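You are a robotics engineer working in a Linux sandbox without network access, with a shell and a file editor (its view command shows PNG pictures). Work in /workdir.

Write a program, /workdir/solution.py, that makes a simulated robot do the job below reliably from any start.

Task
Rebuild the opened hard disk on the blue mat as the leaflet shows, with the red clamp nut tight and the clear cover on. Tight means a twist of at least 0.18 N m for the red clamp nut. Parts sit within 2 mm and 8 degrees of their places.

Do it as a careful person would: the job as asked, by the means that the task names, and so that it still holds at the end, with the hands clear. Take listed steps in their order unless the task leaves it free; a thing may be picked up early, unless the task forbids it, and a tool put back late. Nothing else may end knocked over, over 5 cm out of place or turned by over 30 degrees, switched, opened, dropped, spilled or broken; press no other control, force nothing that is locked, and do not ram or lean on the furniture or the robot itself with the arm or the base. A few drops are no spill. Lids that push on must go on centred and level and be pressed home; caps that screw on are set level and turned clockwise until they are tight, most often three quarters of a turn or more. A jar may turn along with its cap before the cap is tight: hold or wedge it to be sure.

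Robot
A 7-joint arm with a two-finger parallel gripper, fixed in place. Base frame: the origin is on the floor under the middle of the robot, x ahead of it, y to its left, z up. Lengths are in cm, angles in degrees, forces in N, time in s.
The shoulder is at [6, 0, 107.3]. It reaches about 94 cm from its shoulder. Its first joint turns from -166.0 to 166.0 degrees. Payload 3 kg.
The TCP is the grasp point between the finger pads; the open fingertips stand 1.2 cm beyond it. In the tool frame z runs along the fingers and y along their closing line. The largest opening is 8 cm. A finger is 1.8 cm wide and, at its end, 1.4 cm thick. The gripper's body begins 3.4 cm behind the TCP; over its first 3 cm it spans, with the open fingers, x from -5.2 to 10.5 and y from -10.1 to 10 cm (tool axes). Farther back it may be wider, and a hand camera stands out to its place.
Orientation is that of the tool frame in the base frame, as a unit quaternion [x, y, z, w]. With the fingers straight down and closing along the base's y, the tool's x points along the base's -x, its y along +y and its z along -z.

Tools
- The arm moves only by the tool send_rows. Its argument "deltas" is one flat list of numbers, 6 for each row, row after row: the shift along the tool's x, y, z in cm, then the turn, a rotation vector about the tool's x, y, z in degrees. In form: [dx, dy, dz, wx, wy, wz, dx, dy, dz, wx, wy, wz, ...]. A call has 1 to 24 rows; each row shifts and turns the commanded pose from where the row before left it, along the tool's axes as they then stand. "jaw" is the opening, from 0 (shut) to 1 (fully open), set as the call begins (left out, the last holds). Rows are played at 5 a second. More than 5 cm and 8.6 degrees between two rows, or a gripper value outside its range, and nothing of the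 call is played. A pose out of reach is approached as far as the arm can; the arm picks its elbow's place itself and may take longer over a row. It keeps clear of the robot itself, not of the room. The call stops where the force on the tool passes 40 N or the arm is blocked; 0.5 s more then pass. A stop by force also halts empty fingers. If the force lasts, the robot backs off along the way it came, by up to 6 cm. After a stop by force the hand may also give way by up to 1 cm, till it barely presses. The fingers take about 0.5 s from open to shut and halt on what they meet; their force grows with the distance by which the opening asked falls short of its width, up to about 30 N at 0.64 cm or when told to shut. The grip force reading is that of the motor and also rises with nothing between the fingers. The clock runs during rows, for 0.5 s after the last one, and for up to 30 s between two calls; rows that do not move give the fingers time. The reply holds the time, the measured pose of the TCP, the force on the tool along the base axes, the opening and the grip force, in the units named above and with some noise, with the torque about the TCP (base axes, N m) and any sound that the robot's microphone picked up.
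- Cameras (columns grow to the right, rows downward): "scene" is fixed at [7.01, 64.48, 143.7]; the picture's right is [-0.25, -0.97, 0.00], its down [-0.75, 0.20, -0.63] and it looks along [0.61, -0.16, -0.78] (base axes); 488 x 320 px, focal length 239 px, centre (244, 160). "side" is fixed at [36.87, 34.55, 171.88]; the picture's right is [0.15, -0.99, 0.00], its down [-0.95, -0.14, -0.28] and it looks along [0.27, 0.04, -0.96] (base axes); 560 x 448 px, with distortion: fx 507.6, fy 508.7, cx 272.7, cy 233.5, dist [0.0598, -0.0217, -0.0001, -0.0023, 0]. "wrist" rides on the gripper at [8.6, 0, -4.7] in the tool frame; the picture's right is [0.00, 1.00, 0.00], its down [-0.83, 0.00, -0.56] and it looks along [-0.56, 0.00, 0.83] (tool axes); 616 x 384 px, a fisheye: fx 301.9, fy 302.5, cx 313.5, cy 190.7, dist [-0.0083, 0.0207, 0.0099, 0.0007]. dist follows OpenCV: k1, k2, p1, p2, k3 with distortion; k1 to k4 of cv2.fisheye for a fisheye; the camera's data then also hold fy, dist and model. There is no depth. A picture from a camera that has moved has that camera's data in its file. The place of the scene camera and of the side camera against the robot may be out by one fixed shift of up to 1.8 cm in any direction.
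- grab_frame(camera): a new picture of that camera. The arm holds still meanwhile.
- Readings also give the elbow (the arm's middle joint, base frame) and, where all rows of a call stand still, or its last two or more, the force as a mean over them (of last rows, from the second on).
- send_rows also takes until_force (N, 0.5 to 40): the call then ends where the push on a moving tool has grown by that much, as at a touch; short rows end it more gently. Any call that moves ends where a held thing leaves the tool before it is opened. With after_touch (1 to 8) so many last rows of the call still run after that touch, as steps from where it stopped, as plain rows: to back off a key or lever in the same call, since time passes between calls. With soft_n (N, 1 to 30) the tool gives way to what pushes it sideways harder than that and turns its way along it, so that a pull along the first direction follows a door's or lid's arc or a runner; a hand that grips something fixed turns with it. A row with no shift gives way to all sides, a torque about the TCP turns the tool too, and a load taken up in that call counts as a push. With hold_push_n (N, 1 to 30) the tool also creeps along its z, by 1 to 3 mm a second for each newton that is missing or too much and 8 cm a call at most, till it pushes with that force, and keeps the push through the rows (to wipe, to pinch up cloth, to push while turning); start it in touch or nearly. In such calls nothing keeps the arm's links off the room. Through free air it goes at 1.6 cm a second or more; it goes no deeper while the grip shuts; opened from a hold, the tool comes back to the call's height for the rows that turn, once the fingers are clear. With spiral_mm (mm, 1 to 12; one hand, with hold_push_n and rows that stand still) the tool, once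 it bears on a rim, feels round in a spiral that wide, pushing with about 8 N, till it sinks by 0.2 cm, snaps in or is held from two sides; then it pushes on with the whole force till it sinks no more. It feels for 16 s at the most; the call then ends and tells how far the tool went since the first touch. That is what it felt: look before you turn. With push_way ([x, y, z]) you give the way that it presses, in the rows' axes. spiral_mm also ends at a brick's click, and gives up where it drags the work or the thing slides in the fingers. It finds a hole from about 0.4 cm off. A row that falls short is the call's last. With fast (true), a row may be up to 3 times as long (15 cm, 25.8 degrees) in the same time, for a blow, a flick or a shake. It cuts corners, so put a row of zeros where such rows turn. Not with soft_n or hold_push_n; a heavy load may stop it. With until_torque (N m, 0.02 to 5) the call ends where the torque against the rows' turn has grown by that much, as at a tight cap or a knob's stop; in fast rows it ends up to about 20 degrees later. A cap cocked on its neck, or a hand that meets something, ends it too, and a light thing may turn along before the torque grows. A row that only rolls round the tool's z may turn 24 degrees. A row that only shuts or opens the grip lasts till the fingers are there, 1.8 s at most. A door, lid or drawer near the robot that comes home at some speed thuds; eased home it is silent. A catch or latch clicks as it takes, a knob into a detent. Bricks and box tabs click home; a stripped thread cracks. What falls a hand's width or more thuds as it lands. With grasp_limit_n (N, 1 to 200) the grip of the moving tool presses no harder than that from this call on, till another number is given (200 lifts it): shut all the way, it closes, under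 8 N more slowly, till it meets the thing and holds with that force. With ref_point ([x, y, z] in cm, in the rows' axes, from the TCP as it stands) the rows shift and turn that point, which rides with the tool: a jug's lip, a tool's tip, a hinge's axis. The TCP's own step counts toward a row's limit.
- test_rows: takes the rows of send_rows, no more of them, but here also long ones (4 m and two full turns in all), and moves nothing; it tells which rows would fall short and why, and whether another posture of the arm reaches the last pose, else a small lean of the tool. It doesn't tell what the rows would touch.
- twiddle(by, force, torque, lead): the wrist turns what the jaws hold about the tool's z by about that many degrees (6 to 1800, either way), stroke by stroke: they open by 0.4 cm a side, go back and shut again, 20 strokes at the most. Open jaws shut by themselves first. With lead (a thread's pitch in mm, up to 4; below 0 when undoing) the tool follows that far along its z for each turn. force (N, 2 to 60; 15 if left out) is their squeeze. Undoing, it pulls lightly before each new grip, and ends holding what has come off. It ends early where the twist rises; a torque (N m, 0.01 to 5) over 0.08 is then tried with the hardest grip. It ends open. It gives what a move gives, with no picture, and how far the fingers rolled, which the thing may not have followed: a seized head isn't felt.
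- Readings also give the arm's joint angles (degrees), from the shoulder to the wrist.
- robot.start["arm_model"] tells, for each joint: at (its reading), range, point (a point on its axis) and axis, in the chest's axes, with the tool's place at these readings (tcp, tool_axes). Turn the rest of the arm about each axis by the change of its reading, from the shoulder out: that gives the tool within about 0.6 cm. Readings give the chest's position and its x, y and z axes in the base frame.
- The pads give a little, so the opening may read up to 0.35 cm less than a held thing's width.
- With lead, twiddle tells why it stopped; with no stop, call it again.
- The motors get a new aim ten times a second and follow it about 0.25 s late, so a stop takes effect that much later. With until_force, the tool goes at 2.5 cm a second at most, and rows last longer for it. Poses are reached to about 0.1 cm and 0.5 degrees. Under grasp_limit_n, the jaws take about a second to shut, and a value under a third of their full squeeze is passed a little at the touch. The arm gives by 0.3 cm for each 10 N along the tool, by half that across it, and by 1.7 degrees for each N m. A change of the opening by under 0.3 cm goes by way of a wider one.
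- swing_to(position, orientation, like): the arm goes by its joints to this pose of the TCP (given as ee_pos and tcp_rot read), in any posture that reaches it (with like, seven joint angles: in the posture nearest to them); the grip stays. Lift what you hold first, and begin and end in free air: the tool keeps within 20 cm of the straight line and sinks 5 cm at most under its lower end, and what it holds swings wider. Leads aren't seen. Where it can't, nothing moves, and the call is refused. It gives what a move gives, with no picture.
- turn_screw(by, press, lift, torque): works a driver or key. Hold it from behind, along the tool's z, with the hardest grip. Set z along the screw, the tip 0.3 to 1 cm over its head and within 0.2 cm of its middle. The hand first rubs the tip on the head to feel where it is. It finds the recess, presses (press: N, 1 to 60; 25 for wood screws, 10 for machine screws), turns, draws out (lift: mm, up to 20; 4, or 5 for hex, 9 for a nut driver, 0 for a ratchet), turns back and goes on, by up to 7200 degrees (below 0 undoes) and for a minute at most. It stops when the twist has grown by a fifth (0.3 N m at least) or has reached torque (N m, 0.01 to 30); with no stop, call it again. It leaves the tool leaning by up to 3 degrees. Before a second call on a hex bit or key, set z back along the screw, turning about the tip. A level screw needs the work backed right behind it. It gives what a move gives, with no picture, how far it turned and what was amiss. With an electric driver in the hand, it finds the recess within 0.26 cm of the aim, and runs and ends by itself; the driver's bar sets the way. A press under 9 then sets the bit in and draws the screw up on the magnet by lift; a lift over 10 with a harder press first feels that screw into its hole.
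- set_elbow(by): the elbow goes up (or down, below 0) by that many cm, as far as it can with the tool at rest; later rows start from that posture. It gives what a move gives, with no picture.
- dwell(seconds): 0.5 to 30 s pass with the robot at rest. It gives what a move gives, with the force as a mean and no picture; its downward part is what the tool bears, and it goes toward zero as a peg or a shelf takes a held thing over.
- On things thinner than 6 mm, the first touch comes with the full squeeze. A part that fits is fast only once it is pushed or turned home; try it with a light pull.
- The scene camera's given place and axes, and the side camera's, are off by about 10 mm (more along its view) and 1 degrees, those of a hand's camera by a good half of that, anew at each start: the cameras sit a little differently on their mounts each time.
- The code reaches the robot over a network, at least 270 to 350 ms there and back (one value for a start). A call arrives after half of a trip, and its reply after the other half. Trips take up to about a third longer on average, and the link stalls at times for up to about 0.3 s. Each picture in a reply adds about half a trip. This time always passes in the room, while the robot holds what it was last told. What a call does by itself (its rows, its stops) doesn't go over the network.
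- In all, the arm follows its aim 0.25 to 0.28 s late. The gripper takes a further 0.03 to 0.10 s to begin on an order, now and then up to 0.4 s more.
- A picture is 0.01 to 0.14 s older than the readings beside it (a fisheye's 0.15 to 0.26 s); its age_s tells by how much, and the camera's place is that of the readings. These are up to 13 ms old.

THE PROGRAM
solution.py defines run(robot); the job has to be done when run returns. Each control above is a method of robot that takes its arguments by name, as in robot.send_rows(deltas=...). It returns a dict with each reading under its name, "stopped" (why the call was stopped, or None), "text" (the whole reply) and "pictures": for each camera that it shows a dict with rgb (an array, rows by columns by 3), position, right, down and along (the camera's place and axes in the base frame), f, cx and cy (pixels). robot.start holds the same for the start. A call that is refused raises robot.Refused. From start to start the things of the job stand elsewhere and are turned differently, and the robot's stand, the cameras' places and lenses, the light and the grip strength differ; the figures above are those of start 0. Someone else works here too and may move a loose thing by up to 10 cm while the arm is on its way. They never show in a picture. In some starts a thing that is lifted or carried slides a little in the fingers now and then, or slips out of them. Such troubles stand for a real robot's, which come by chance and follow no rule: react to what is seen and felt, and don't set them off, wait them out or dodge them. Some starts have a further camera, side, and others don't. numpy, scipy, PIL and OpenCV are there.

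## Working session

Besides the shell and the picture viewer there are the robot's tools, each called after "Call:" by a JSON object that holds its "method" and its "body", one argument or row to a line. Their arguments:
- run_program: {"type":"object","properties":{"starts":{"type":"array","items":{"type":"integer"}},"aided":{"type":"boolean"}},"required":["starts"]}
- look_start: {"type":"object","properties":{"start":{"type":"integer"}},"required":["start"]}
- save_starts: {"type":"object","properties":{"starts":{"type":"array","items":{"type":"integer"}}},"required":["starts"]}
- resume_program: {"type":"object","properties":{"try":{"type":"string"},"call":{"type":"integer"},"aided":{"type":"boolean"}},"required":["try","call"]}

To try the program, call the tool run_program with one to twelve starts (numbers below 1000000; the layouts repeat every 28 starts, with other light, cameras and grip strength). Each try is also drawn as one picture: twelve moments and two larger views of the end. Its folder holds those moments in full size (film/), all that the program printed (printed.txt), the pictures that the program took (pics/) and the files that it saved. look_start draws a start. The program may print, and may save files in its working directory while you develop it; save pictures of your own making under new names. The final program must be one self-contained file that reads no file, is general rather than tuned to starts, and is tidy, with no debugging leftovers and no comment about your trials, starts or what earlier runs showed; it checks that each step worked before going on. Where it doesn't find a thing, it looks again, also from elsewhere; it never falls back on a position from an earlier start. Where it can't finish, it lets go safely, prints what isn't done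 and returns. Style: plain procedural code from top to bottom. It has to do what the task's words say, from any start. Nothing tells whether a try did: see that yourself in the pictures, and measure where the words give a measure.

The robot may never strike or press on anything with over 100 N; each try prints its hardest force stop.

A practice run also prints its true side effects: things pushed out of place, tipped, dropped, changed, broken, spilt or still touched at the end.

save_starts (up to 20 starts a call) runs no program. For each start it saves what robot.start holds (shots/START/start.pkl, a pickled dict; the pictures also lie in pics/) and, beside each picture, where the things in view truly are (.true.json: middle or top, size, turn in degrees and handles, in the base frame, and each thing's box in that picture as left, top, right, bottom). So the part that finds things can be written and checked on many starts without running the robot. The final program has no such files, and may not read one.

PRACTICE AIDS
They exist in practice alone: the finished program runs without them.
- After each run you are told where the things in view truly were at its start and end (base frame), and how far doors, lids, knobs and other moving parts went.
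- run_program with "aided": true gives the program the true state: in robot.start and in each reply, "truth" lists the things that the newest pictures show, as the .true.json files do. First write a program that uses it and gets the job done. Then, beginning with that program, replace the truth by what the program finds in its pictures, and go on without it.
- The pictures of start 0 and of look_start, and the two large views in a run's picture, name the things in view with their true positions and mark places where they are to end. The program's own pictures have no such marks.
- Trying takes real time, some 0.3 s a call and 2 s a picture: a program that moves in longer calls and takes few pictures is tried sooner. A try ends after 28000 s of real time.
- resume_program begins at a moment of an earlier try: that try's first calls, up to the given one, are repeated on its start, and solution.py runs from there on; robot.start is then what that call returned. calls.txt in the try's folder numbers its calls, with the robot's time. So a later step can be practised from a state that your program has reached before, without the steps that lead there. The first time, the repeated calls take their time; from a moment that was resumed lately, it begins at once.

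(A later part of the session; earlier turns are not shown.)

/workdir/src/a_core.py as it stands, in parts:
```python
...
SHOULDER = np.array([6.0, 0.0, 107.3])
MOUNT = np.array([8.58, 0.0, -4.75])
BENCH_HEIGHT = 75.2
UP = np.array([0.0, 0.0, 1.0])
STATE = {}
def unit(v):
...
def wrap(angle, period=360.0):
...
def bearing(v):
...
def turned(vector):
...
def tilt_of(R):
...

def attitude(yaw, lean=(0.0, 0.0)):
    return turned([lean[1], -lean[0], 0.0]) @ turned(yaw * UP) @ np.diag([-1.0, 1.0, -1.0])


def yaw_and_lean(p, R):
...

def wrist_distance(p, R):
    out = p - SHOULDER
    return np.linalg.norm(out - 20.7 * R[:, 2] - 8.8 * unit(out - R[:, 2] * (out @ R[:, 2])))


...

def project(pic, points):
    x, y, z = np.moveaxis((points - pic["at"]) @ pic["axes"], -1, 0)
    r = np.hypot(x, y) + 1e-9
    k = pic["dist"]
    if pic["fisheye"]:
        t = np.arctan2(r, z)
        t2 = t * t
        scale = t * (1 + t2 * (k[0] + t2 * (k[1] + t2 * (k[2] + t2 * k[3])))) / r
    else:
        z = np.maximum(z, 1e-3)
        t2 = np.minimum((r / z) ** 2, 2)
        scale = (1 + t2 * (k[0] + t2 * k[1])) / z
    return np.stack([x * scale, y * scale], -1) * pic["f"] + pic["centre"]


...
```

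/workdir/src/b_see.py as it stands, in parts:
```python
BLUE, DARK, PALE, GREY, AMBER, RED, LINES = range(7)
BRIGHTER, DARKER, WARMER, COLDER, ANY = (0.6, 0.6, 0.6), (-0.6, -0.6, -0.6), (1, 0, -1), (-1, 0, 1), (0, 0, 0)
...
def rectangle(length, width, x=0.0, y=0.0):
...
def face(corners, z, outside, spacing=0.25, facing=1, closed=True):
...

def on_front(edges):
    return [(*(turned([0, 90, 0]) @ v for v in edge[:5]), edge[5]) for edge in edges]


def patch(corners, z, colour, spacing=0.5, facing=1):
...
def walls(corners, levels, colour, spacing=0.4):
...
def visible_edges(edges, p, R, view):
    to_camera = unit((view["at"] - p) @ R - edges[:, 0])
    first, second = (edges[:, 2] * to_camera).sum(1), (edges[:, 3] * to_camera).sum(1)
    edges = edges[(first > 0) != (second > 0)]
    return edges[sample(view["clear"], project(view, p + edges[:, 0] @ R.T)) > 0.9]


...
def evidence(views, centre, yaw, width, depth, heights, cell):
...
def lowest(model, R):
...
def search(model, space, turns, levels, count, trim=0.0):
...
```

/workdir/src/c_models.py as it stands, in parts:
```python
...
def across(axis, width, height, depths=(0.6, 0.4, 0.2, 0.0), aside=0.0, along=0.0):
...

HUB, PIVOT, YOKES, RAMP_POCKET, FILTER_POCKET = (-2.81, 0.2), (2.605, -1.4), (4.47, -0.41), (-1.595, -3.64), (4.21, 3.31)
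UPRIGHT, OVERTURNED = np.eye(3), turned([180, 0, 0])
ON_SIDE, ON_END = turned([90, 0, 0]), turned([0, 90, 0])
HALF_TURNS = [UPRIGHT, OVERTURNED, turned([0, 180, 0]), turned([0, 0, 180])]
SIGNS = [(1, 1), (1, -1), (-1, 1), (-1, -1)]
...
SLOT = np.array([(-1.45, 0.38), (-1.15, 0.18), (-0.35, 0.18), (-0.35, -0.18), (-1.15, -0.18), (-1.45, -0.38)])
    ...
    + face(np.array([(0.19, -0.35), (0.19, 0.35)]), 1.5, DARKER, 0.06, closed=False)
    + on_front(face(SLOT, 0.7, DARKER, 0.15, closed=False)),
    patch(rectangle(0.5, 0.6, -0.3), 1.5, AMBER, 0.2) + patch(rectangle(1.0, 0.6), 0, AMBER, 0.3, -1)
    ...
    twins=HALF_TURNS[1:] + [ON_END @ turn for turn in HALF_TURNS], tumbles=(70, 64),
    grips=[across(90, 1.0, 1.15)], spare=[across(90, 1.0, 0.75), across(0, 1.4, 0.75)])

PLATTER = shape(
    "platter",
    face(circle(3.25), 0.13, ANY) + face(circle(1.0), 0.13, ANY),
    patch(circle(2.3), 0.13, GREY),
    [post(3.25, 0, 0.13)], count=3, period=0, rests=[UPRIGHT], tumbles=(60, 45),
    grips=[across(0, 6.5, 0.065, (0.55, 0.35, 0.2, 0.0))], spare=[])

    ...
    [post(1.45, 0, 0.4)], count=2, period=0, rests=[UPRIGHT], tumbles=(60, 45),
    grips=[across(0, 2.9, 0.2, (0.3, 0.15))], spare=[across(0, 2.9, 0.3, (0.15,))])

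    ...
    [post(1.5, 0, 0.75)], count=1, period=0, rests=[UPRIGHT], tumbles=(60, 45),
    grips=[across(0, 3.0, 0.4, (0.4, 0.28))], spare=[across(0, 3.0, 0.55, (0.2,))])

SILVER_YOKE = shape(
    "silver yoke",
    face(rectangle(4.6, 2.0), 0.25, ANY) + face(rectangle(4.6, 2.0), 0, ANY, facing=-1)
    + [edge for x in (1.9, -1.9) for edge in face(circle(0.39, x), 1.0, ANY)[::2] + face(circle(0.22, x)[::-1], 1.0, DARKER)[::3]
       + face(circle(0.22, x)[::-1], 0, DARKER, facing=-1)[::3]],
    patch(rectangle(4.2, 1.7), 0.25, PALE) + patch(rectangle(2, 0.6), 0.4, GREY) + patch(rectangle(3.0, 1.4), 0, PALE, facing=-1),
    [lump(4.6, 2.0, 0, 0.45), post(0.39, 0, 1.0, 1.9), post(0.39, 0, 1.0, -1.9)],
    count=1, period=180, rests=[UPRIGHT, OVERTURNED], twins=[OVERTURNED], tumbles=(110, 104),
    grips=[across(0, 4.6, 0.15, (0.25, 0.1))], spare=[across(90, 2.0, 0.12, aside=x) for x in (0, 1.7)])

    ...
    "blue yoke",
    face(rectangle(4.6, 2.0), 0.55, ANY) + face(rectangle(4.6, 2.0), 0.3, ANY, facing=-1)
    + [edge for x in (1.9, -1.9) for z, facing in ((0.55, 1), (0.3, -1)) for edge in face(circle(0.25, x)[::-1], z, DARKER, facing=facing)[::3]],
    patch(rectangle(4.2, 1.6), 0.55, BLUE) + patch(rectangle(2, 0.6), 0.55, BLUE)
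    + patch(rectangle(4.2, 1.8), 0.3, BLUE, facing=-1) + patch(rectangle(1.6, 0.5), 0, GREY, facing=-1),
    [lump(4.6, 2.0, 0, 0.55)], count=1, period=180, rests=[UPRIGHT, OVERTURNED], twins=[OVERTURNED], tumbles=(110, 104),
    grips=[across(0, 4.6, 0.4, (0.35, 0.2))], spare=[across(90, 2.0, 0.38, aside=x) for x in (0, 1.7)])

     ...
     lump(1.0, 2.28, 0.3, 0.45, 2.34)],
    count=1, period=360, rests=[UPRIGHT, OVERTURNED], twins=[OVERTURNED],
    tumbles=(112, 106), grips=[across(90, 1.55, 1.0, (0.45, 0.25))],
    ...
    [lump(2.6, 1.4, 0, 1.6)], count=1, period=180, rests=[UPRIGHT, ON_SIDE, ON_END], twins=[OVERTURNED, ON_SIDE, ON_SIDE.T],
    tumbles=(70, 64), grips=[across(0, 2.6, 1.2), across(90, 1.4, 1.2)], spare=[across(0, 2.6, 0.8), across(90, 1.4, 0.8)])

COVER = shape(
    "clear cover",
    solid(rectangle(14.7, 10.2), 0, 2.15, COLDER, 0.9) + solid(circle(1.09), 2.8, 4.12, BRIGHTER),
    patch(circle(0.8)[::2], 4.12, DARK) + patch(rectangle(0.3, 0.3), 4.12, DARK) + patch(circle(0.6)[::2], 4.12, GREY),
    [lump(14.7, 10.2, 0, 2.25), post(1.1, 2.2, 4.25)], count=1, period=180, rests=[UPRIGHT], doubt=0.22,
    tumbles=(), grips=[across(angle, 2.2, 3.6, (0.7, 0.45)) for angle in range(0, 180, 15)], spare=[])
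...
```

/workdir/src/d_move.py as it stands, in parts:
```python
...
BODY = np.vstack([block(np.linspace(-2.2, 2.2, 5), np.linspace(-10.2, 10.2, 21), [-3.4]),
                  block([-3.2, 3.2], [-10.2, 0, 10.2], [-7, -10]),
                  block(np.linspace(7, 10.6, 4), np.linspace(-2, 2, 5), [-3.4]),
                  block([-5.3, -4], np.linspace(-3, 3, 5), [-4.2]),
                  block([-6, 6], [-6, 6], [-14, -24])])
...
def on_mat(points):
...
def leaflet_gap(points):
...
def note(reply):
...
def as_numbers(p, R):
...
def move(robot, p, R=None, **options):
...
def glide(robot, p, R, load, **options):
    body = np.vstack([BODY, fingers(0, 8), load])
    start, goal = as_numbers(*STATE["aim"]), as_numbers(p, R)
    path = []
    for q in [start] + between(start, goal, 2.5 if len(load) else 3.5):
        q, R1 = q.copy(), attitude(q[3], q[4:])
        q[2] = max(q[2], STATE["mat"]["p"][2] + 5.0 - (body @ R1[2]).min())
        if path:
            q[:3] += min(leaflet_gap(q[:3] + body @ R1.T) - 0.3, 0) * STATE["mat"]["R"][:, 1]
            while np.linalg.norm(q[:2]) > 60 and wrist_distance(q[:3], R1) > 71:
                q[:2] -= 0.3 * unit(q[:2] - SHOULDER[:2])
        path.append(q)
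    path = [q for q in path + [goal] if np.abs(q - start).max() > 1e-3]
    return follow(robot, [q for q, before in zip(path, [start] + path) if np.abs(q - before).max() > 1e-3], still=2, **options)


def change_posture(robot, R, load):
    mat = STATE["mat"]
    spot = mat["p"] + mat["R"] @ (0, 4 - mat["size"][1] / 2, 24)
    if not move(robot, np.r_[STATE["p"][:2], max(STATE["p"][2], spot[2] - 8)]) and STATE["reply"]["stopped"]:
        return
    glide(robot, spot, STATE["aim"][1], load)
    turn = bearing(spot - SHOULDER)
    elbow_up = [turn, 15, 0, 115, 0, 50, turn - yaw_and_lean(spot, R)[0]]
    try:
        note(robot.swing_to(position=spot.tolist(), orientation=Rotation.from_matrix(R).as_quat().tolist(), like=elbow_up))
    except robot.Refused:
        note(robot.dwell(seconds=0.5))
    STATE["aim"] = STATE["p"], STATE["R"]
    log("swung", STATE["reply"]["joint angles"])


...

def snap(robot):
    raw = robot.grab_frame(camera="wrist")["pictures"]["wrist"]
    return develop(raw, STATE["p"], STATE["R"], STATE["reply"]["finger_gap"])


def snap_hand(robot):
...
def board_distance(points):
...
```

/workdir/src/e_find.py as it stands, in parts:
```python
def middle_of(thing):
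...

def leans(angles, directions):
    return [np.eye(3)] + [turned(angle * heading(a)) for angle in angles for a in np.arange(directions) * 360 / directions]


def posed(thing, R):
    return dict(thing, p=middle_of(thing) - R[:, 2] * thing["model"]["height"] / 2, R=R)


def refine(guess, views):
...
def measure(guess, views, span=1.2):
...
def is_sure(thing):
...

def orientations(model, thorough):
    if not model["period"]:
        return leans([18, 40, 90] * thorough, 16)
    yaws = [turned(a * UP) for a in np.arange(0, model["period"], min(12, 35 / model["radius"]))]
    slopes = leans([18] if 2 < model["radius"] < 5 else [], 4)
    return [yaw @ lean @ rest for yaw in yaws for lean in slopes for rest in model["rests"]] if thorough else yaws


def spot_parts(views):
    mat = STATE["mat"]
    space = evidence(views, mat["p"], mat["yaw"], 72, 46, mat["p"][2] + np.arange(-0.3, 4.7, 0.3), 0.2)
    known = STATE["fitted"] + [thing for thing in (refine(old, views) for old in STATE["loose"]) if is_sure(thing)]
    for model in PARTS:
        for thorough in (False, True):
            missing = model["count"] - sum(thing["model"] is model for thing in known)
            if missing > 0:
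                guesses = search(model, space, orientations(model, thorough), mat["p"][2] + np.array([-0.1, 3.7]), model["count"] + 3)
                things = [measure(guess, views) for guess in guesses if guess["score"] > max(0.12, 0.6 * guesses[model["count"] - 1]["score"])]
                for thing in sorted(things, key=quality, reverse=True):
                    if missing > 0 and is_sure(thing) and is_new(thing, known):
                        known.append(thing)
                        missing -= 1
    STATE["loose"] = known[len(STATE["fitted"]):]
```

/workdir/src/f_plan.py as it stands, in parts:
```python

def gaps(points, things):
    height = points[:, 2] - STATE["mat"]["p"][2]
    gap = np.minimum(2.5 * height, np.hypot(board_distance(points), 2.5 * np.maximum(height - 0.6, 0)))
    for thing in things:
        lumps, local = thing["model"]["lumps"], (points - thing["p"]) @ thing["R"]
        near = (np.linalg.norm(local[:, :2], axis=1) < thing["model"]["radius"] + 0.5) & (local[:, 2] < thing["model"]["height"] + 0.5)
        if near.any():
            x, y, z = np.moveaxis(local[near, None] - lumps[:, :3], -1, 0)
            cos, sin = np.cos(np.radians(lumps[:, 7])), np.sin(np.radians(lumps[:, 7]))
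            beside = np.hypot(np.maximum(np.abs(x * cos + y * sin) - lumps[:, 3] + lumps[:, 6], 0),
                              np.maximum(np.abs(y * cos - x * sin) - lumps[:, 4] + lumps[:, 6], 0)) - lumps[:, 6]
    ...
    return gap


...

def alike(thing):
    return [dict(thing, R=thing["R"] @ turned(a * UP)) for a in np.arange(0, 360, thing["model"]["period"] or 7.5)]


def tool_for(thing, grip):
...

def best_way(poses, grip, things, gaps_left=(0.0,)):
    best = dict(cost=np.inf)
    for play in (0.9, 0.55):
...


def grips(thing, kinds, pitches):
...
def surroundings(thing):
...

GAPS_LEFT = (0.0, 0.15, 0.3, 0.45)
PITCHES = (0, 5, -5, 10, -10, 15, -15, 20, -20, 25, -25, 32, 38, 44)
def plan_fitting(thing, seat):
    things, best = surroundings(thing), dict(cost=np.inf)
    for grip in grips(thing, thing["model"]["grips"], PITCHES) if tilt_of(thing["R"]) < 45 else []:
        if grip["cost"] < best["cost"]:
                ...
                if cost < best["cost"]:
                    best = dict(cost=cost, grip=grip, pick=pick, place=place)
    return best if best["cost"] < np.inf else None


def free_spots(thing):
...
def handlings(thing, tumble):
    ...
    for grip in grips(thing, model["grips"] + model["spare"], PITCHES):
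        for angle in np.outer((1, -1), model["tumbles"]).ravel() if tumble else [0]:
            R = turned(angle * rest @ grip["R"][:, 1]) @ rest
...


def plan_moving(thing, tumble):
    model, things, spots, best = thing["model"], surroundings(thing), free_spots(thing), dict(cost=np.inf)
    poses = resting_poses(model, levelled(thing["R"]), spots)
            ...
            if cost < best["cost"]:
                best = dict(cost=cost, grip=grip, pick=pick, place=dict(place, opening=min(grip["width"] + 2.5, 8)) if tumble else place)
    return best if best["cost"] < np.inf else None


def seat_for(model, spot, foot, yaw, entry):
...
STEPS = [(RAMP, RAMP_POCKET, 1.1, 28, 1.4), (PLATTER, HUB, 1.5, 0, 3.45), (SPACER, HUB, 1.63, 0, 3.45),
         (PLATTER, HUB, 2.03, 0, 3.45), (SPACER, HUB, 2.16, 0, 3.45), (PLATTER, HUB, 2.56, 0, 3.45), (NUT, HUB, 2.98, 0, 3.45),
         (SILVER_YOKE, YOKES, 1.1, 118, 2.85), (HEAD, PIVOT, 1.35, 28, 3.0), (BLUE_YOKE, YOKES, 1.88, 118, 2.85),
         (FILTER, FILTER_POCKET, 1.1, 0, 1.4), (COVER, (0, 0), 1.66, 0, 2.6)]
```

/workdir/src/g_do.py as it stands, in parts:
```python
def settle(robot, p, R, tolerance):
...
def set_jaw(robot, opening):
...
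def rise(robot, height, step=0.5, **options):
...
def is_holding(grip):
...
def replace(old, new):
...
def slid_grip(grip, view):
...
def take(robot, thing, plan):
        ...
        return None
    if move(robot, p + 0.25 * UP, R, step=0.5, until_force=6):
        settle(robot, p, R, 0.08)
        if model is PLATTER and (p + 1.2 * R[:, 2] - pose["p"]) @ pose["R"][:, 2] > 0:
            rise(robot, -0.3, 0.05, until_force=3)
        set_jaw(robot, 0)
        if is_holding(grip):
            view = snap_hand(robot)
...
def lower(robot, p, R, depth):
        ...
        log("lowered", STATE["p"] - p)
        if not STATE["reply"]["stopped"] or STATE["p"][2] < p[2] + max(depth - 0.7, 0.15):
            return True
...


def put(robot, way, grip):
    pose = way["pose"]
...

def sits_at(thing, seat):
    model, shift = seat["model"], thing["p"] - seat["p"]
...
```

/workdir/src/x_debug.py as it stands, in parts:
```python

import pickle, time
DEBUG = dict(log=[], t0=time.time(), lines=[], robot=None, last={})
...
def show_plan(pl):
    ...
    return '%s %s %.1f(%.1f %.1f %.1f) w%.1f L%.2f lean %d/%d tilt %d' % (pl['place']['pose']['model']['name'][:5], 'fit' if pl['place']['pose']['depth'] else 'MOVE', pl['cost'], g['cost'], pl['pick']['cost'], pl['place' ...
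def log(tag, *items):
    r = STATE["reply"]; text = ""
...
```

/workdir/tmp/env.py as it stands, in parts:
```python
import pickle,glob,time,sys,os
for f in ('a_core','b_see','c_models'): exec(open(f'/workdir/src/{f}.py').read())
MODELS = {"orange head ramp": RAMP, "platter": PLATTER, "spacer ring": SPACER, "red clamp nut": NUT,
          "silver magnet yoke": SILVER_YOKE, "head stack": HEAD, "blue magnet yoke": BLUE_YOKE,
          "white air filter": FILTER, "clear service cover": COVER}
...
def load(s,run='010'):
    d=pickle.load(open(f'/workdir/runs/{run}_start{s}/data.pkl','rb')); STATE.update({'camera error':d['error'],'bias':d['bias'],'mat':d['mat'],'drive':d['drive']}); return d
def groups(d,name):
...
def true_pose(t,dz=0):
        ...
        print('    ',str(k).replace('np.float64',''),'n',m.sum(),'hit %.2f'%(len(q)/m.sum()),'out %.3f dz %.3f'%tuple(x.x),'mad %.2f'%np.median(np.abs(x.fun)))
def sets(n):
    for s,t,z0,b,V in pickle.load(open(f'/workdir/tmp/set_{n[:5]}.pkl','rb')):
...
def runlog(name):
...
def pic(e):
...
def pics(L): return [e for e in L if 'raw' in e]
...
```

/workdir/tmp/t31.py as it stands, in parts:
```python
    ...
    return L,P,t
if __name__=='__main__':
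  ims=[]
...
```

View /workdir/tmp/a.png

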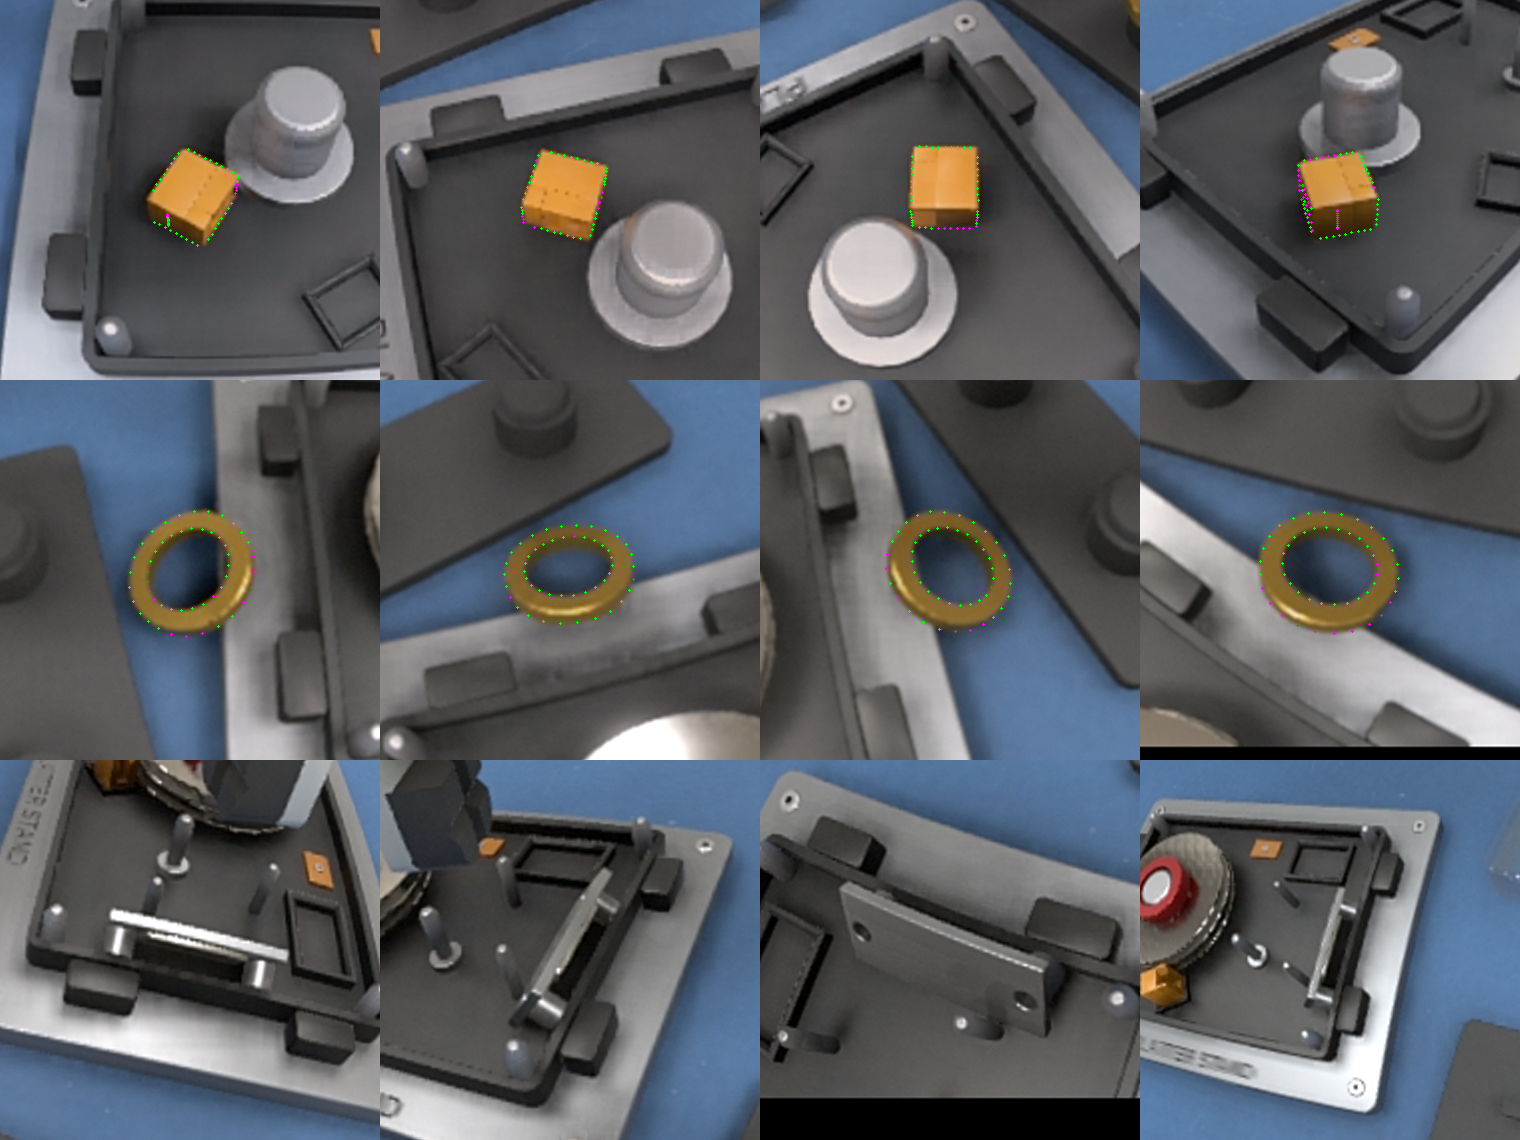

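```bash
cd /workdir; python3 - <<'E'
p='src/a_core.py'; s=open(p).read()
a=s.index('def wrist_distance('); b=s.index('def project(')
s=s[:a]+'''def wrist_offset(p, R):
    out = p - SHOULDER
    return out - 20.7 * R[:, 2] - 8.8 * unit(out - R[:, 2] * (out @ R[:, 2]))


def reachable(p, R):
    yaw, lean = yaw_and_lean(p, R)
    wrist, outward = wrist_offset(p, R), lean @ unit((p - SHOULDER)[:2])
    span = np.linalg.norm(wrist)
    if not 24 < span < 70.4 or abs(yaw - bearing(p - SHOULDER) - 45) > 150:
        return False
    forearm_dip = np.arccos((FOREARM ** 2 + span ** 2 - UPPER_ARM ** 2) / (2 * FOREARM * span)) - np.arcsin(wrist[2] / span)
    return np.linalg.norm(lean) - 62 < outward < 104 - np.degrees(forearm_dip)


'''+s[b:]
s=s.replace("MOUNT = np","UPPER_ARM, FOREARM = 32.7, 39.3\nMOUNT = np",1)
open(p,'w').write(s)
p='src/d_move.py'; s=open(p).read()
s=s.replace("wrist_distance(q[:3], R1) > 71","np.linalg.norm(wrist_offset(q[:3], R1)) > 71")
a=s.index('def change_posture('); b=s.index('def snap(')
s=s[:a]+'''def change_posture(robot, yaw, load):
    mat = STATE["mat"]
    spot = mat["p"] + mat["R"] @ (0, 4 - mat["size"][1] / 2, 24)
    if not move(robot, np.r_[STATE["p"][:2], max(STATE["p"][2], spot[2] - 8)]) and STATE["reply"]["stopped"]:
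        return
    glide(robot, spot, attitude(as_numbers(*STATE["aim"])[3]), load)
    turn = bearing(spot - SHOULDER)
    roll = np.clip(turn - yaw, -180, 90)
    try:
        note(robot.swing_to(position=spot.tolist(), orientation=Rotation.from_matrix(attitude(turn - roll)).as_quat().tolist(),
                            like=[turn, 15, 0, 115, 0, 50, roll]))
    except robot.Refused:
        note(robot.dwell(seconds=0.5))
    STATE["aim"] = STATE["p"], STATE["R"]
    log("swung", STATE["reply"]["joint angles"])


def travel(robot, p, R, load=np.zeros((0, 3)), **options):
    for attempt in range(3):
        if attempt == 2 or (attempt == 0 and abs(STATE["reply"]["joint angles"][4]) > 110 and tilt_of(-R) < 45):
            change_posture(robot, as_numbers(p, R)[3], load)
        if glide(robot, p, R, load, **options):
            return True
        log("short", STATE["p"] - p, STATE["reply"]["joint angles"])
        if STATE["reply"]["stopped"]:
            break
    return False


'''+s[b:]
open(p,'w').write(s)

p='src/b_see.py'; s=open(p).read()
s=s.replace('''def on_front(edges):
    return [(*(turned([0, 90, 0]) @ v for v in edge[:5]), edge[5]) for edge in edges]
''','''def swung(edges, R, shift=(0, 0, 0)):
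    return [(R @ edge[0] + shift, *(R @ v for v in edge[1:5]), edge[5]) for edge in edges]
''')
s=s.replace("edges = edges[(first > 0) != (second > 0)]","edges = edges[np.where(edges[:, 3].any(1), (first > 0) != (second > 0), first > 0.4)]")
open(p,'w').write(s)

p='src/c_models.py'; s=open(p).read()
s=s.replace("on_front(face(SLOT, 0.7, DARKER, 0.15, closed=False))","swung(face(SLOT, 0.7, DARKER, 0.15, closed=False), ON_END)")
s=s.replace('''

HUB, PIVOT''','''

def endwise(height, depths=(0.4, 0.2, 0.0, -0.2)):
    return height / 2 * UP, UP, height, depths


def long_sides(foot, top):
    rims = [face(rectangle(4.6, top - foot), 1.0, ANY, 0.4, facing) for facing in (1,)][0]
    return [edge for R in (ON_SIDE, ON_SIDE.T) for edge in swung(rims, R, (0, 0, (foot + top) / 2))]


HUB, PIVOT''',1)
s=s.replace('''    rims = [face(rectangle(4.6, top - foot), 1.0, ANY, 0.4, facing) for facing in (1,)][0]
''','''    rims = face(rectangle(4.6, top - foot), 1.0, ANY, 0.4)
''')
s=s.replace("spare=[across(90, 1.0, 0.75), across(0, 1.4, 0.75)])","spare=[across(90, 1.0, 0.75), across(0, 1.4, 0.75), endwise(1.5)]\n    + [across(angle, width, height, (0.0, -0.2), x) for angle, width in ((90, 1.0), (0, 1.4)) for height in (0.4, 1.1) for x in (0.5, -0.5)])")
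s=s.replace("spare=[across(0, 2.6, 0.8), across(90, 1.4, 0.8)])","spare=[across(0, 2.6, 0.8), across(90, 1.4, 0.8), endwise(1.6)]\n    + [across(90, 1.4, height, (0.2, 0.0), 1.0) for height in (0.4, 1.2)])")
s=s.replace("grips=[across(0, 6.5, 0.065, (0.55, 0.35, 0.2, 0.0))], spare=[])","grips=[across(0, 6.5, 0.065, (0.55, 0.35, 0.2, 0.0))], spare=[across(0, 6.5, 0.065, (0.2, 0.0), 0.6)])")
s=s.replace("spare=[across(0, 2.9, 0.3, (0.15,))])","spare=[across(0, 2.9, 0.3, (0.2, 0.1), x) for x in (0, 0.6)])")
s=s.replace("spare=[across(0, 3.0, 0.55, (0.2,))])","spare=[across(0, 3.0, 0.55, (0.3, 0.1), x) for x in (0, 0.6)])")
s=s.replace('''    face(rectangle(4.6, 2.0), 0.25, ANY) + face(rectangle(4.6, 2.0), 0, ANY, facing=-1)
''','''    face(rectangle(4.6, 2.0), 0.25, ANY) + face(rectangle(4.6, 2.0), 0, ANY, facing=-1) + long_sides(0, 0.25)
''')
s=s.replace('''patch(rectangle(3.0, 1.4), 0, PALE, facing=-1),''','''patch(rectangle(3.0, 1.4), 0, PALE, facing=-1)
    + walls(rectangle(4.6, 2.0), [0.12], PALE),''')
s=s.replace('''face(rectangle(4.6, 2.0), 0.3, ANY, facing=-1)
''','''face(rectangle(4.6, 2.0), 0.3, ANY, facing=-1) + long_sides(0.3, 0.55)
''')
s=s.replace('''patch(rectangle(1.6, 0.5), 0, GREY, facing=-1),''','''patch(rectangle(1.6, 0.5), 0, GREY, facing=-1)
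    + walls(rectangle(4.6, 2.0), [0.42], BLUE),''')
s=s.replace("spare=[across(90, 2.0, 0.12, aside=x) for x in (0, 1.7)])","spare=[across(90, 2.0, 0.12, aside=x) for x in (0, 1.0, 1.9)]\n    + [across(0, 4.6, 0.12, (0.1, -0.3), 0.7), (0.22 * UP, UP, 0.45, (0.0, -0.4))])")
s=s.replace("spare=[across(90, 2.0, 0.38, aside=x) for x in (0, 1.7)])","spare=[across(90, 2.0, 0.38, aside=x) for x in (0, 1.0, 1.9)]\n    + [across(0, 4.6, 0.42, (0.1, -0.3), 0.7), endwise(0.55, (0.0, -0.4))])")
s=s.replace("(0.22 * UP, UP, 0.45, (0.0, -0.4))","endwise(0.45, (0.0, -0.4))")
s=s.replace("rests=[UPRIGHT, OVERTURNED], twins=[OVERTURNED], tumbles=(110, 104)","rests=ROLLS, twins=[OVERTURNED], tumbles=(110, 104)")
s=s.replace("HALF_TURNS = [","ROLLS = [turned([angle, 0, 0]) for angle in np.arange(0, 360, 22.5)]\nHALF_TURNS = [",1)
open(p,'w').write(s)

p='src/f_plan.py'; s=open(p).read()
a=s.index('def gaps('); b=s.index('def alike(')
s=s[:a]+'''def clearance(beside, over):
    outside = np.hypot(np.maximum(beside, 0), 2.5 * np.maximum(over, 0))
    return np.where(outside > 0, outside, np.maximum(beside, 2.5 * over))


def gaps(points, things):
    height = points[:, 2] - STATE["mat"]["p"][2]
    gap = np.minimum(2.5 * height, clearance(board_distance(points), height - 0.6))
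    for thing in things:
        lumps, local = thing["model"]["lumps"], (points - thing["p"]) @ thing["R"]
        near = (np.linalg.norm(local[:, :2], axis=1) < thing["model"]["radius"] + 0.5) & (local[:, 2] < thing["model"]["height"] + 0.5)
        if near.any():
            x, y, z = np.moveaxis(local[near, None] - lumps[:, :3], -1, 0)
            cos, sin = np.cos(np.radians(lumps[:, 7])), np.sin(np.radians(lumps[:, 7]))
            u, v = np.abs(x * cos + y * sin) - lumps[:, 3] + lumps[:, 6], np.abs(y * cos - x * sin) - lumps[:, 4] + lumps[:, 6]
            beside = np.hypot(np.maximum(u, 0), np.maximum(v, 0)) + np.minimum(np.maximum(u, v), 0) - lumps[:, 6]
            over = (z if thing["R"][2, 2] > 0.7 else np.abs(z)) - lumps[:, 5]
            gap[near] = np.minimum(gap[near], clearance(beside, over).min(1))
    return gap


def strain(p, R, finger_points, things):
    if not reachable(p, R):
        return np.inf
    body = p + BODY @ R.T - 0.3 * UP
    local = on_mat(body)
    if leaflet_gap(body) < 0 or ((local[:, 2] < 2.4) & (board_distance(body) < 1)).any():
        return np.inf
    room = gaps(np.vstack([body, p + finger_points @ R.T]), things)
    if room[:len(body)].min() < 0.04 or room.min() < -0.4:
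        return np.inf
    overhang = np.abs(local[local[:, 2] < 8, 0]).max(initial=0) - STATE["mat"]["size"][0] / 2 - 3
    yaw, lean = yaw_and_lean(p, R)
    roll, twist = abs(yaw - bearing(p - SHOULDER) - 45), np.linalg.norm(lean) - lean @ unit((p - SHOULDER)[:2])
    repeats = sum(np.exp(-np.linalg.norm(p - p1) / 2 - (1 - abs(R[:, 1] @ R1[:, 1])) * 12) for p1, R1 in STATE["failed"])
    comfort = max(overhang, 0) / 2 + roll / 300 + max(roll - 135, 0) / 15 + twist / 40 + 3 * repeats
    return comfort + 3 * max(1 - room.min() / 0.3, 0) + GRAZE * (room.min() < 0.04)


'''+s[b:]
s=s.replace('''def best_way(poses, grip, things, gaps_left=(0.0,)):
    best = dict(cost=np.inf)''','''def best_way(poses, grip, things, gaps_left=(0.0,)):
    best = dict(cost=np.inf)''')
s=s.replace('''    things, best = surroundings(thing), dict(cost=np.inf)
    for grip in grips(thing, thing["model"]["grips"], PITCHES)''','''    things, best = surroundings(thing), dict(cost=GRAZE)
    for grip in grips(thing, thing["model"]["grips"], PITCHES)''')
s=s.replace('''                    best = dict(cost=cost, grip=grip, pick=pick, place=place)
    return best if best["cost"] < np.inf else None''','''                    best = dict(cost=cost, grip=grip, pick=pick, place=place)
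    return best if "grip" in best else None''')
s=s.replace('''free_spots(thing), dict(cost=np.inf)''','''free_spots(thing), dict(cost=GRAZE / 2 if tumble else np.inf)''')
s=s.replace('''if tumble else place)
    return best if best["cost"] < np.inf else None''','''if tumble else place)
    return best if "grip" in best else None''')
s=s.replace('''        for angle in np.outer((1, -1), model["tumbles"]).ravel() if tumble else [0]:''','''        for angle in np.outer((1, -1), model["tumbles"] if rest[2, 2] < -0.5 else (70, 64)).ravel() if tumble else [0]:''')
s=s.replace('GAPS_LEFT = (','GRAZE = 100\nGAPS_LEFT = (')
open(p,'w').write(s)

p='src/g_do.py'; s=open(p).read()
s=s.replace('''    if move(robot, p + 0.25 * UP, R, step=0.5, until_force=6):
        settle(robot, p, R, 0.08)
        if model is PLATTER and (p + 1.2 * R[:, 2] - pose["p"]) @ pose["R"][:, 2] > 0:
            rise(robot, -0.3, 0.05, until_force=3)
        set_jaw''','''    if move(robot, p + 0.25 * UP, R, step=0.5, until_force=6):
        settle(robot, p, R, 0.08)
        if model is PLATTER and (p + 1.2 * R[:, 2] - pose["p"]) @ pose["R"][:, 2] > 0:
            rise(robot, -0.3, 0.05, until_force=3)
    if np.linalg.norm(STATE["p"] - p) < 0.5:
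        set_jaw''')
s=s.replace('''STATE["p"][2] < p[2] + max(depth - 0.7, 0.15):''','''not depth or STATE["p"][2] < p[2] + max(depth - 0.7, 0.15):''')
a=s.index('def put('); b=s.index('def sits_at(')
s=s[:a]+'''def bring(robot, way, grip):
    p, R = tool_for(way["pose"], grip)
    load = (way["pose"]["model"]["hull"] - grip["p"]) @ grip["R"]
    if travel(robot, p + (max(way["pose"]["depth"], way["left"]) + 1.3) * UP, R, load):
        return True
    if is_holding(grip):
        STATE["failed"].append((p, R))
        rise(robot, 2)
    return False


def put(robot, way, grip):
    pose = way["pose"]
    depth = max(pose["depth"] - way["left"], 0)
    grip = slid_grip(grip, snap_hand(robot))
    p, R = tool_for(pose, grip)
    if lower(robot, p + way["left"] * UP, R, depth) and pose["model"] is COVER and depth:
        rise(robot, -0.8, 0.1, until_force=11)
    set_jaw(robot, way["opening"])
    away = (depth + 1.5) * UP if tilt_of(-R) < 45 else 6 * unit(0.3 * UP - R[:, 2])
    move(robot, STATE["aim"][0] + away, step=0.5)


def carry(robot, thing, plan):
    log("plan", show_plan(plan))
    grip = take(robot, thing, plan)
    if grip is None:
        return
    way = plan["place"]
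    if not bring(robot, way, grip) and is_holding(grip):
        way = dict(plan["pick"], pose=dict(plan["pick"]["pose"], depth=1.0))
        bring(robot, way, grip)
    if is_holding(grip):
        put(robot, way, grip)
        replace(thing, dict(way["pose"], handled=True))
    else:
        log("lost")
        back = (thing["p"] - STATE["p"])[:2]
        spot = STATE["p"][:2] + unit(back) * min(np.linalg.norm(back), 6)
        replace(thing, dict(thing, p=np.r_[spot, STATE["mat"]["p"][2] + 0.5 - lowest(thing["model"], thing["R"])], handled=True))


'''+s[b:]
open(p,'w').write(s)
E
sed -i 's/wrist_distance(p,R)/np.linalg.norm(wrist_offset(p,R))/' tmp/*.py; grep -n "wrist_distance" src/*.py
cat > tmp/t32.py <<'E'
exec(open('/workdir/tmp/env.py').read())
# nominal accuracy check on the sets
for n in sys.argv[1:]:
  n=[k for k in MODELS if k.startswith(n)][0]; model=MODELS[n]; out=[]
  for s,t,z0,b,V in sets(n):
    STATE['mat']=dict(p=np.array([0,0,z0])); p,R=true_pose(t); th=measure(dict(model=model,p=p+[0.3,-0.2,0.2],R=turned(5*UP)@R),V)
    out.append(np.r_[th['p']-p,wrap(bearing(th['R'][:,0])-bearing(R[:,0])),tilt_of(th['R'])-t['tilt'],th['support'],th['colour']])
  out=np.array(out); print(n,'mean',out.mean(0),'sd',out.std(0),'min',out[:,5:].min(0))
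E
python3 tmp/t32.py silver blue head white platter clear; cd tmp/src_017 && sed 's|/workdir/src|/workdir/tmp/src_017|g' ../env.py > ../env17.py; cd ../..; sed 's/env.py/env17.py/' tmp/t32.py > tmp/t32b.py; python3 tmp/t32b.py silver blue head white platter clear
```

```text
Traceback (most recent call last):
  File "/workdir/tmp/t32.py", line 5, in <module>
    for s,t,z0,b,V in sets(n):
                      ~~~~^^^
  File "<string>", line 67, in sets
FileNotFoundError: [Errno 2] No such file or directory: '/workdir/tmp/set_silve.pkl'
Traceback (most recent call last):
  File "/workdir/tmp/t32b.py", line 5, in <module>
    for s,t,z0,b,V in sets(n):
                      ~~~~^^^
  File "<string>", line 67, in sets
FileNotFoundError: [Errno 2] No such file or directory: '/workdir/tmp/set_silve.pkl'
```

```bash
cd /workdir; ls -la runs/*/data.pkl | awk '{printf "%s %dMB, ", $9, $5/1e6}' | sed 's/runs\///g; s/\/data.pkl//g'; echo; ls tmp
```

```text
010_start59 33MB, 010_start60 33MB, 010_start62 33MB, 010_start63 33MB, 010_start65 33MB, 010_start66 33MB, 010_start69 33MB, 010_start70 33MB, 010_start77 33MB, 010_start79 33MB, 010_start81 33MB, 011_start84 35MB, 011_start85 31MB, 011_start86 33MB, 011_start90 34MB, 014_start90 11MB, 015_start105 4MB, 015_start107 5MB, 015_start113 5MB, 015_start114 4MB, 015_start118 4MB, 015_start93 4MB, 015_start97 5MB, 015_start98 4MB, 016_start113 35MB, 016_start114 33MB, 017_start118 34MB, 017_start93 38MB, 017_start98 37MB, 018_start145 12MB, 018_start147 35MB, 018_start150 37MB, 
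a.png
a1.py
ba0.py
ba1.py
c_models_old.py
cal0.pkl
cam.py
e1.py
e2.py
e3.py
e4.py
env.py
env17.py
filt.png
hub.png
lg.sh
lib0.py
lib1.py
loose59.pkl
loose60.pkl
loose62.pkl
loose63.pkl
loose65.pkl
loose66.pkl
loose69.pkl
loose70.pkl
loose77.pkl
loose79.pkl
loose81.pkl
lst.py
m.png
m0.py
m1.py
m2.png
m2.py
o.py
o1.txt
o2.txt
piv.png
q.py
ramp.png
sets.pkl
smoke.py
src_017
t.py
t1.png
t1.py
t10.py
t11.py
t12.py
t13.py
t14.py
t15.py
t16.py
t17.py
t18.py
t19.py
t2.py
t20.py
t21.py
t22.py
t23.py
t3.py
t30.py
t31.py
t32.py
t32b.py
t4.png
t4.py
t5.png
t5.py
t6.py
t7.py
t8.py
t9.png
t9.py
v.py
v2.py
v3.py
v4.py
v5.py
x1.py
x2.py
```

```bash
cd /workdir; python3 - <<'E'
for f in ('tmp/env.py','tmp/env17.py'):
    s=open(f).read()
    a=s.index('def sets(n):'); b=s.index('NAMES=')
    s=s[:a]+'''def sets(n,runs=('016_start113','016_start114','017_start118','017_start93','017_start98'),tag='inspected'):
    for run in runs:
        L=runlog(run); seen=[]
        for e in L:
            if 'raw' in e: seen.append(e)
            elif e['tag']==tag and e['items'][0]['model'] is MODELS[n] and e['items'][0]['support']>0.35:
                th=e['items'][0]; t=min([t for t in seen[-1]['truth'] if t['name']==n],key=lambda t:np.linalg.norm(t['centre']-th['p']))
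                yield run[-3:],t,STATE['mat']['p'][2],th,[pic(x) for x in seen[-3 if tag=='inspected' else -2:]]
'''+s[b:]
    open(f,'w').write(s)
E
cat > tmp/t32.py <<'E'
exec(open('/workdir/tmp/env.py').read())
for n in sys.argv[1:]:
  n=[k for k in MODELS if k.startswith(n)][0]; model=MODELS[n]
  for tag in ('inspected','seated'):
    out=[]
    for s,t,z0,old,V in sets(n,tag=tag):
      p,R=old['p'],old['R']; th=measure(dict(model=model,p=p+[0.3,-0.2,0.2],R=turned(5*UP)@R),V) if tag=='inspected' else refine(dict(model=model,p=p+[0.03,-0.02,0.02],R=R),V)
      out.append(np.r_[th['p']-p,np.degrees(Rotation.from_matrix(th['R']@R.T).magnitude()) if model['period'] else tilt_of(th['R']@R.T),th['support'],old['support'],th['colour'],old['colour']])
    out=np.array(out); print(n[:8],tag,len(out),'max diff',np.abs(out[:,:4]).max(0),'mean',out[:,4:].mean(0),'min',out[:,4:].min(0))
E
python3 tmp/t32.py silver blue head white clear orange
```

```text
silver m inspected 5 max diff [0.   0.   0.   0.02] mean [0.86 0.86 0.86 0.86] min [0.81 0.81 0.81 0.81]
silver m seated 5 max diff [0.01 0.   0.01 0.05] mean [0.76 0.75 0.78 0.78] min [0.68 0.68 0.74 0.74]
blue mag inspected 5 max diff [0.   0.   0.   0.05] mean [0.86 0.87 1.   1.  ] min [0.8  0.81 1.   1.  ]
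blue mag seated 5 max diff [0.01 0.   0.01 0.04] mean [0.77 0.77 0.98 0.98] min [0.75 0.71 0.97 0.97]
head sta inspected 7 max diff [0.01 0.   0.   0.35] mean [0.77 0.77 0.92 0.92] min [0.7  0.73 0.82 0.82]
head sta seated 5 max diff [0.   0.   0.   0.04] mean [0.71 0.71 0.87 0.87] min [0.66 0.65 0.84 0.84]
white ai inspected 6 max diff [0.   0.   0.   0.05] mean [0.84 0.84 1.   1.  ] min [0.73 0.73 1.   1.  ]
white ai seated 5 max diff [0.   0.   0.   0.02] mean [0.86 0.86 1.   1.  ] min [0.83 0.82 1.   1.  ]
clear se inspected 5 max diff [0.   0.   0.   0.01] mean [0.61 0.61 0.95 0.93] min [0.56 0.56 0.88 0.8 ]
clear se seated 5 max diff [0.   0.   0.01 0.3 ] mean [0.43 0.43 0.93 0.78] min [0.39 0.39 0.71 0.57]
orange h inspected 5 max diff [0.   0.   0.   0.07] mean [0.85 0.87 1.   0.98] min [0.82 0.83 1.   0.96]
orange h seated 5 max diff [0.   0.   0.   0.32] mean [0.82 0.84 1.   1.  ] min [0.66 0.74 1.   0.99]
```

```bash
cd /workdir; python3 - <<'E'
p='src/e_find.py'; s=open(p).read()
a=s.index('def leans('); b=s.index('def posed(')
leans=s[a:b]; s=s[:a]+s[b:]
a=s.index('def orientations('); b=s.index('def spot_parts(')
s=s[:a]+'''def orientations(model, thorough):
    yaws = np.arange(0, model["period"] or 1, min(12, 35 / model["radius"]))
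    return [turned(yaw * UP) @ rest for yaw in yaws for rest in (model["rests"] if thorough else [UPRIGHT])]


'''+s[b:]
s=s.replace('model["count"] + 3)','model["count"] + 3 + 5 * thorough)')
open(p,'w').write(s)
p='src/a_core.py'; s=open(p).read()
s=s.replace('def attitude(',leans+'def attitude(',1)
open(p,'w').write(s)
p='src/c_models.py'; s=open(p).read()
s=s.replace('ROLLS = [turned([angle, 0, 0]) for angle in np.arange(0, 360, 22.5)]','ROLLS = [turned([0, pitch, 0]) @ turned([roll, 0, 0]) for pitch in (0, 18, -18) for roll in np.arange(0, 360, 22.5)]')
s=s.replace('period=0, rests=[UPRIGHT]','period=0, rests=leans([12, 25, 40, 60, 90], 16)')
s=s.replace('period=360, rests=[UPRIGHT, OVERTURNED], twins','period=360, rests=[slope @ side for slope in leans([20], 6) for side in (UPRIGHT, OVERTURNED)], twins')
s=s.replace('period=180, rests=[UPRIGHT], doubt','period=180, rests=leans([7, 14], 4), doubt')
open(p,'w').write(s)
E
cat > tmp/t33.py <<'E'
exec(open('/workdir/tmp/env.py').read())
exec(open('/workdir/src/x_debug.py').read().split('def log(')[0].replace('import pickle, time',''))
def state_at(L,tag='no plan',k=-1):
    e=[e for e in L if e.get('tag')==tag][k]; STATE['loose']=e['loose']; STATE['fitted']=e['fitted']; STATE['failed']=[]
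def plan_for(thing,seat): return plan_fitting(thing, seat) or (tilt_of(thing["R"]) > 45 and plan_moving(thing, True)) or plan_moving(thing, False)
if __name__=='__main__':
  for run,n in (('018_start145',0),('018_start147',4)):
    L=runlog(run); state_at(L); th=STATE['loose'][-1]; t0=time.time(); pl=plan_for(th,seat_for(*STEPS[n])); print(run,pl and show_plan(pl),time.time()-t0)
  L=runlog('018_start150'); state_at(L); STATE['loose'].pop(); P=pics(L); V=[pic(p) for p in P[105:114]]
  mat=STATE['mat']; t0=time.time()
  space = evidence(V, mat["p"], mat["yaw"], 72, 46, mat["p"][2] + np.arange(-0.3, 4.7, 0.3), 0.2)
  for th in (False,True):
    G=search(SILVER_YOKE, space, orientations(SILVER_YOKE, th), mat["p"][2] + np.array([-0.1, 3.7]), 9); print(time.time()-t0)
    for g in G:
        m=measure(g,V); print(middle_of(g),'%.0f %.2f'%(tilt_of(g['R']),g['score']),'->',middle_of(m),'%.0f %.2f*%.2f %.0f'%(tilt_of(m['R']),m['support'],m['colour'],m['surplus']),is_sure(m))
  print(time.time()-t0)
E
python3 tmp/t33.py
```

```text
018_start145 orang MOVE -14.7(4.8 0.3 0.9) w1.4 L0.00 lean 19/50 tilt 20 0.16152644157409668
018_start147 space MOVE 5.8(1.8 2.2 1.9) w2.9 L0.15 lean 14/9 tilt 0 5.415842056274414
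6.836957216262817
[ 96.6  -29.3   75.93] 0 0.26 -> [ 96.84 -29.33  75.7 ] 20 0.59*0.80 96 True
[74.2   0.5  75.93] 0 0.23 -> [74.05  0.44 75.4 ] 168 0.49*0.80 45 True
[58.   26.1  77.73] 0 0.22 -> [58.98 25.36 77.92] 180 0.51*1.00 12 False
[78.4  -2.3  77.73] 0 0.22 -> [78.22 -2.38 77.17] 180 0.41*0.60 7 False
[ 96.2  -25.7   78.93] 0 0.20 -> [ 97.1  -25.22  78.21] 25 0.55*0.88 79 False
[ 80.2  -14.7   75.93] 0 0.20 -> [ 80.19 -14.74  76.15] 0 0.53*0.64 106 False
[80.    1.9  76.23] 0 0.20 -> [79.87  1.6  75.92] 157 0.55*0.66 57 True
[ 92.8  -41.5   79.23] 0 0.20 -> [ 92.54 -42.69  79.98] 180 0.42*0.98 5 False
[76.4  25.3  77.13] 0 0.19 -> [76.08 25.42 76.56] 0 0.44*0.99 12 False
66.56296730041504
[94.6  -2.1  76.48] 132 1.00 -> [94.31 -3.43 76.44] 128 0.49*1.00 7 True
[94.6  -8.7  76.48] 132 1.00 -> [94.   -9.87 76.83] 129 0.33*0.83 -6 False
[94.8  -4.7  76.48] 132 1.00 -> [94.54 -6.48 77.28] 58 0.22*0.99 -42 False
[60.8  25.9  76.48] 132 1.00 -> [60.89 26.06 77.08] 90 0.24*1.00 -9 False
[64.   25.3  76.48] 132 1.00 -> [64.6  25.   77.05] 90 0.39*0.98 0 False
[94.6   6.7  76.48] 132 1.00 -> [95.75  5.53 75.79] 46 0.47*0.76 8 False
[94.6   1.9  76.48] 132 1.00 -> [94.61  1.12 75.84] 130 0.36*0.62 -5 False
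[56.6  24.5  77.38] 132 1.00 -> [56.63 25.41 78.9 ] 123 0.46*1.00 7 False
[93.6   9.1  77.68] 132 1.00 -> [94.02  7.81 76.81] 128 0.50*1.00 7 True
77.10826468467712
```

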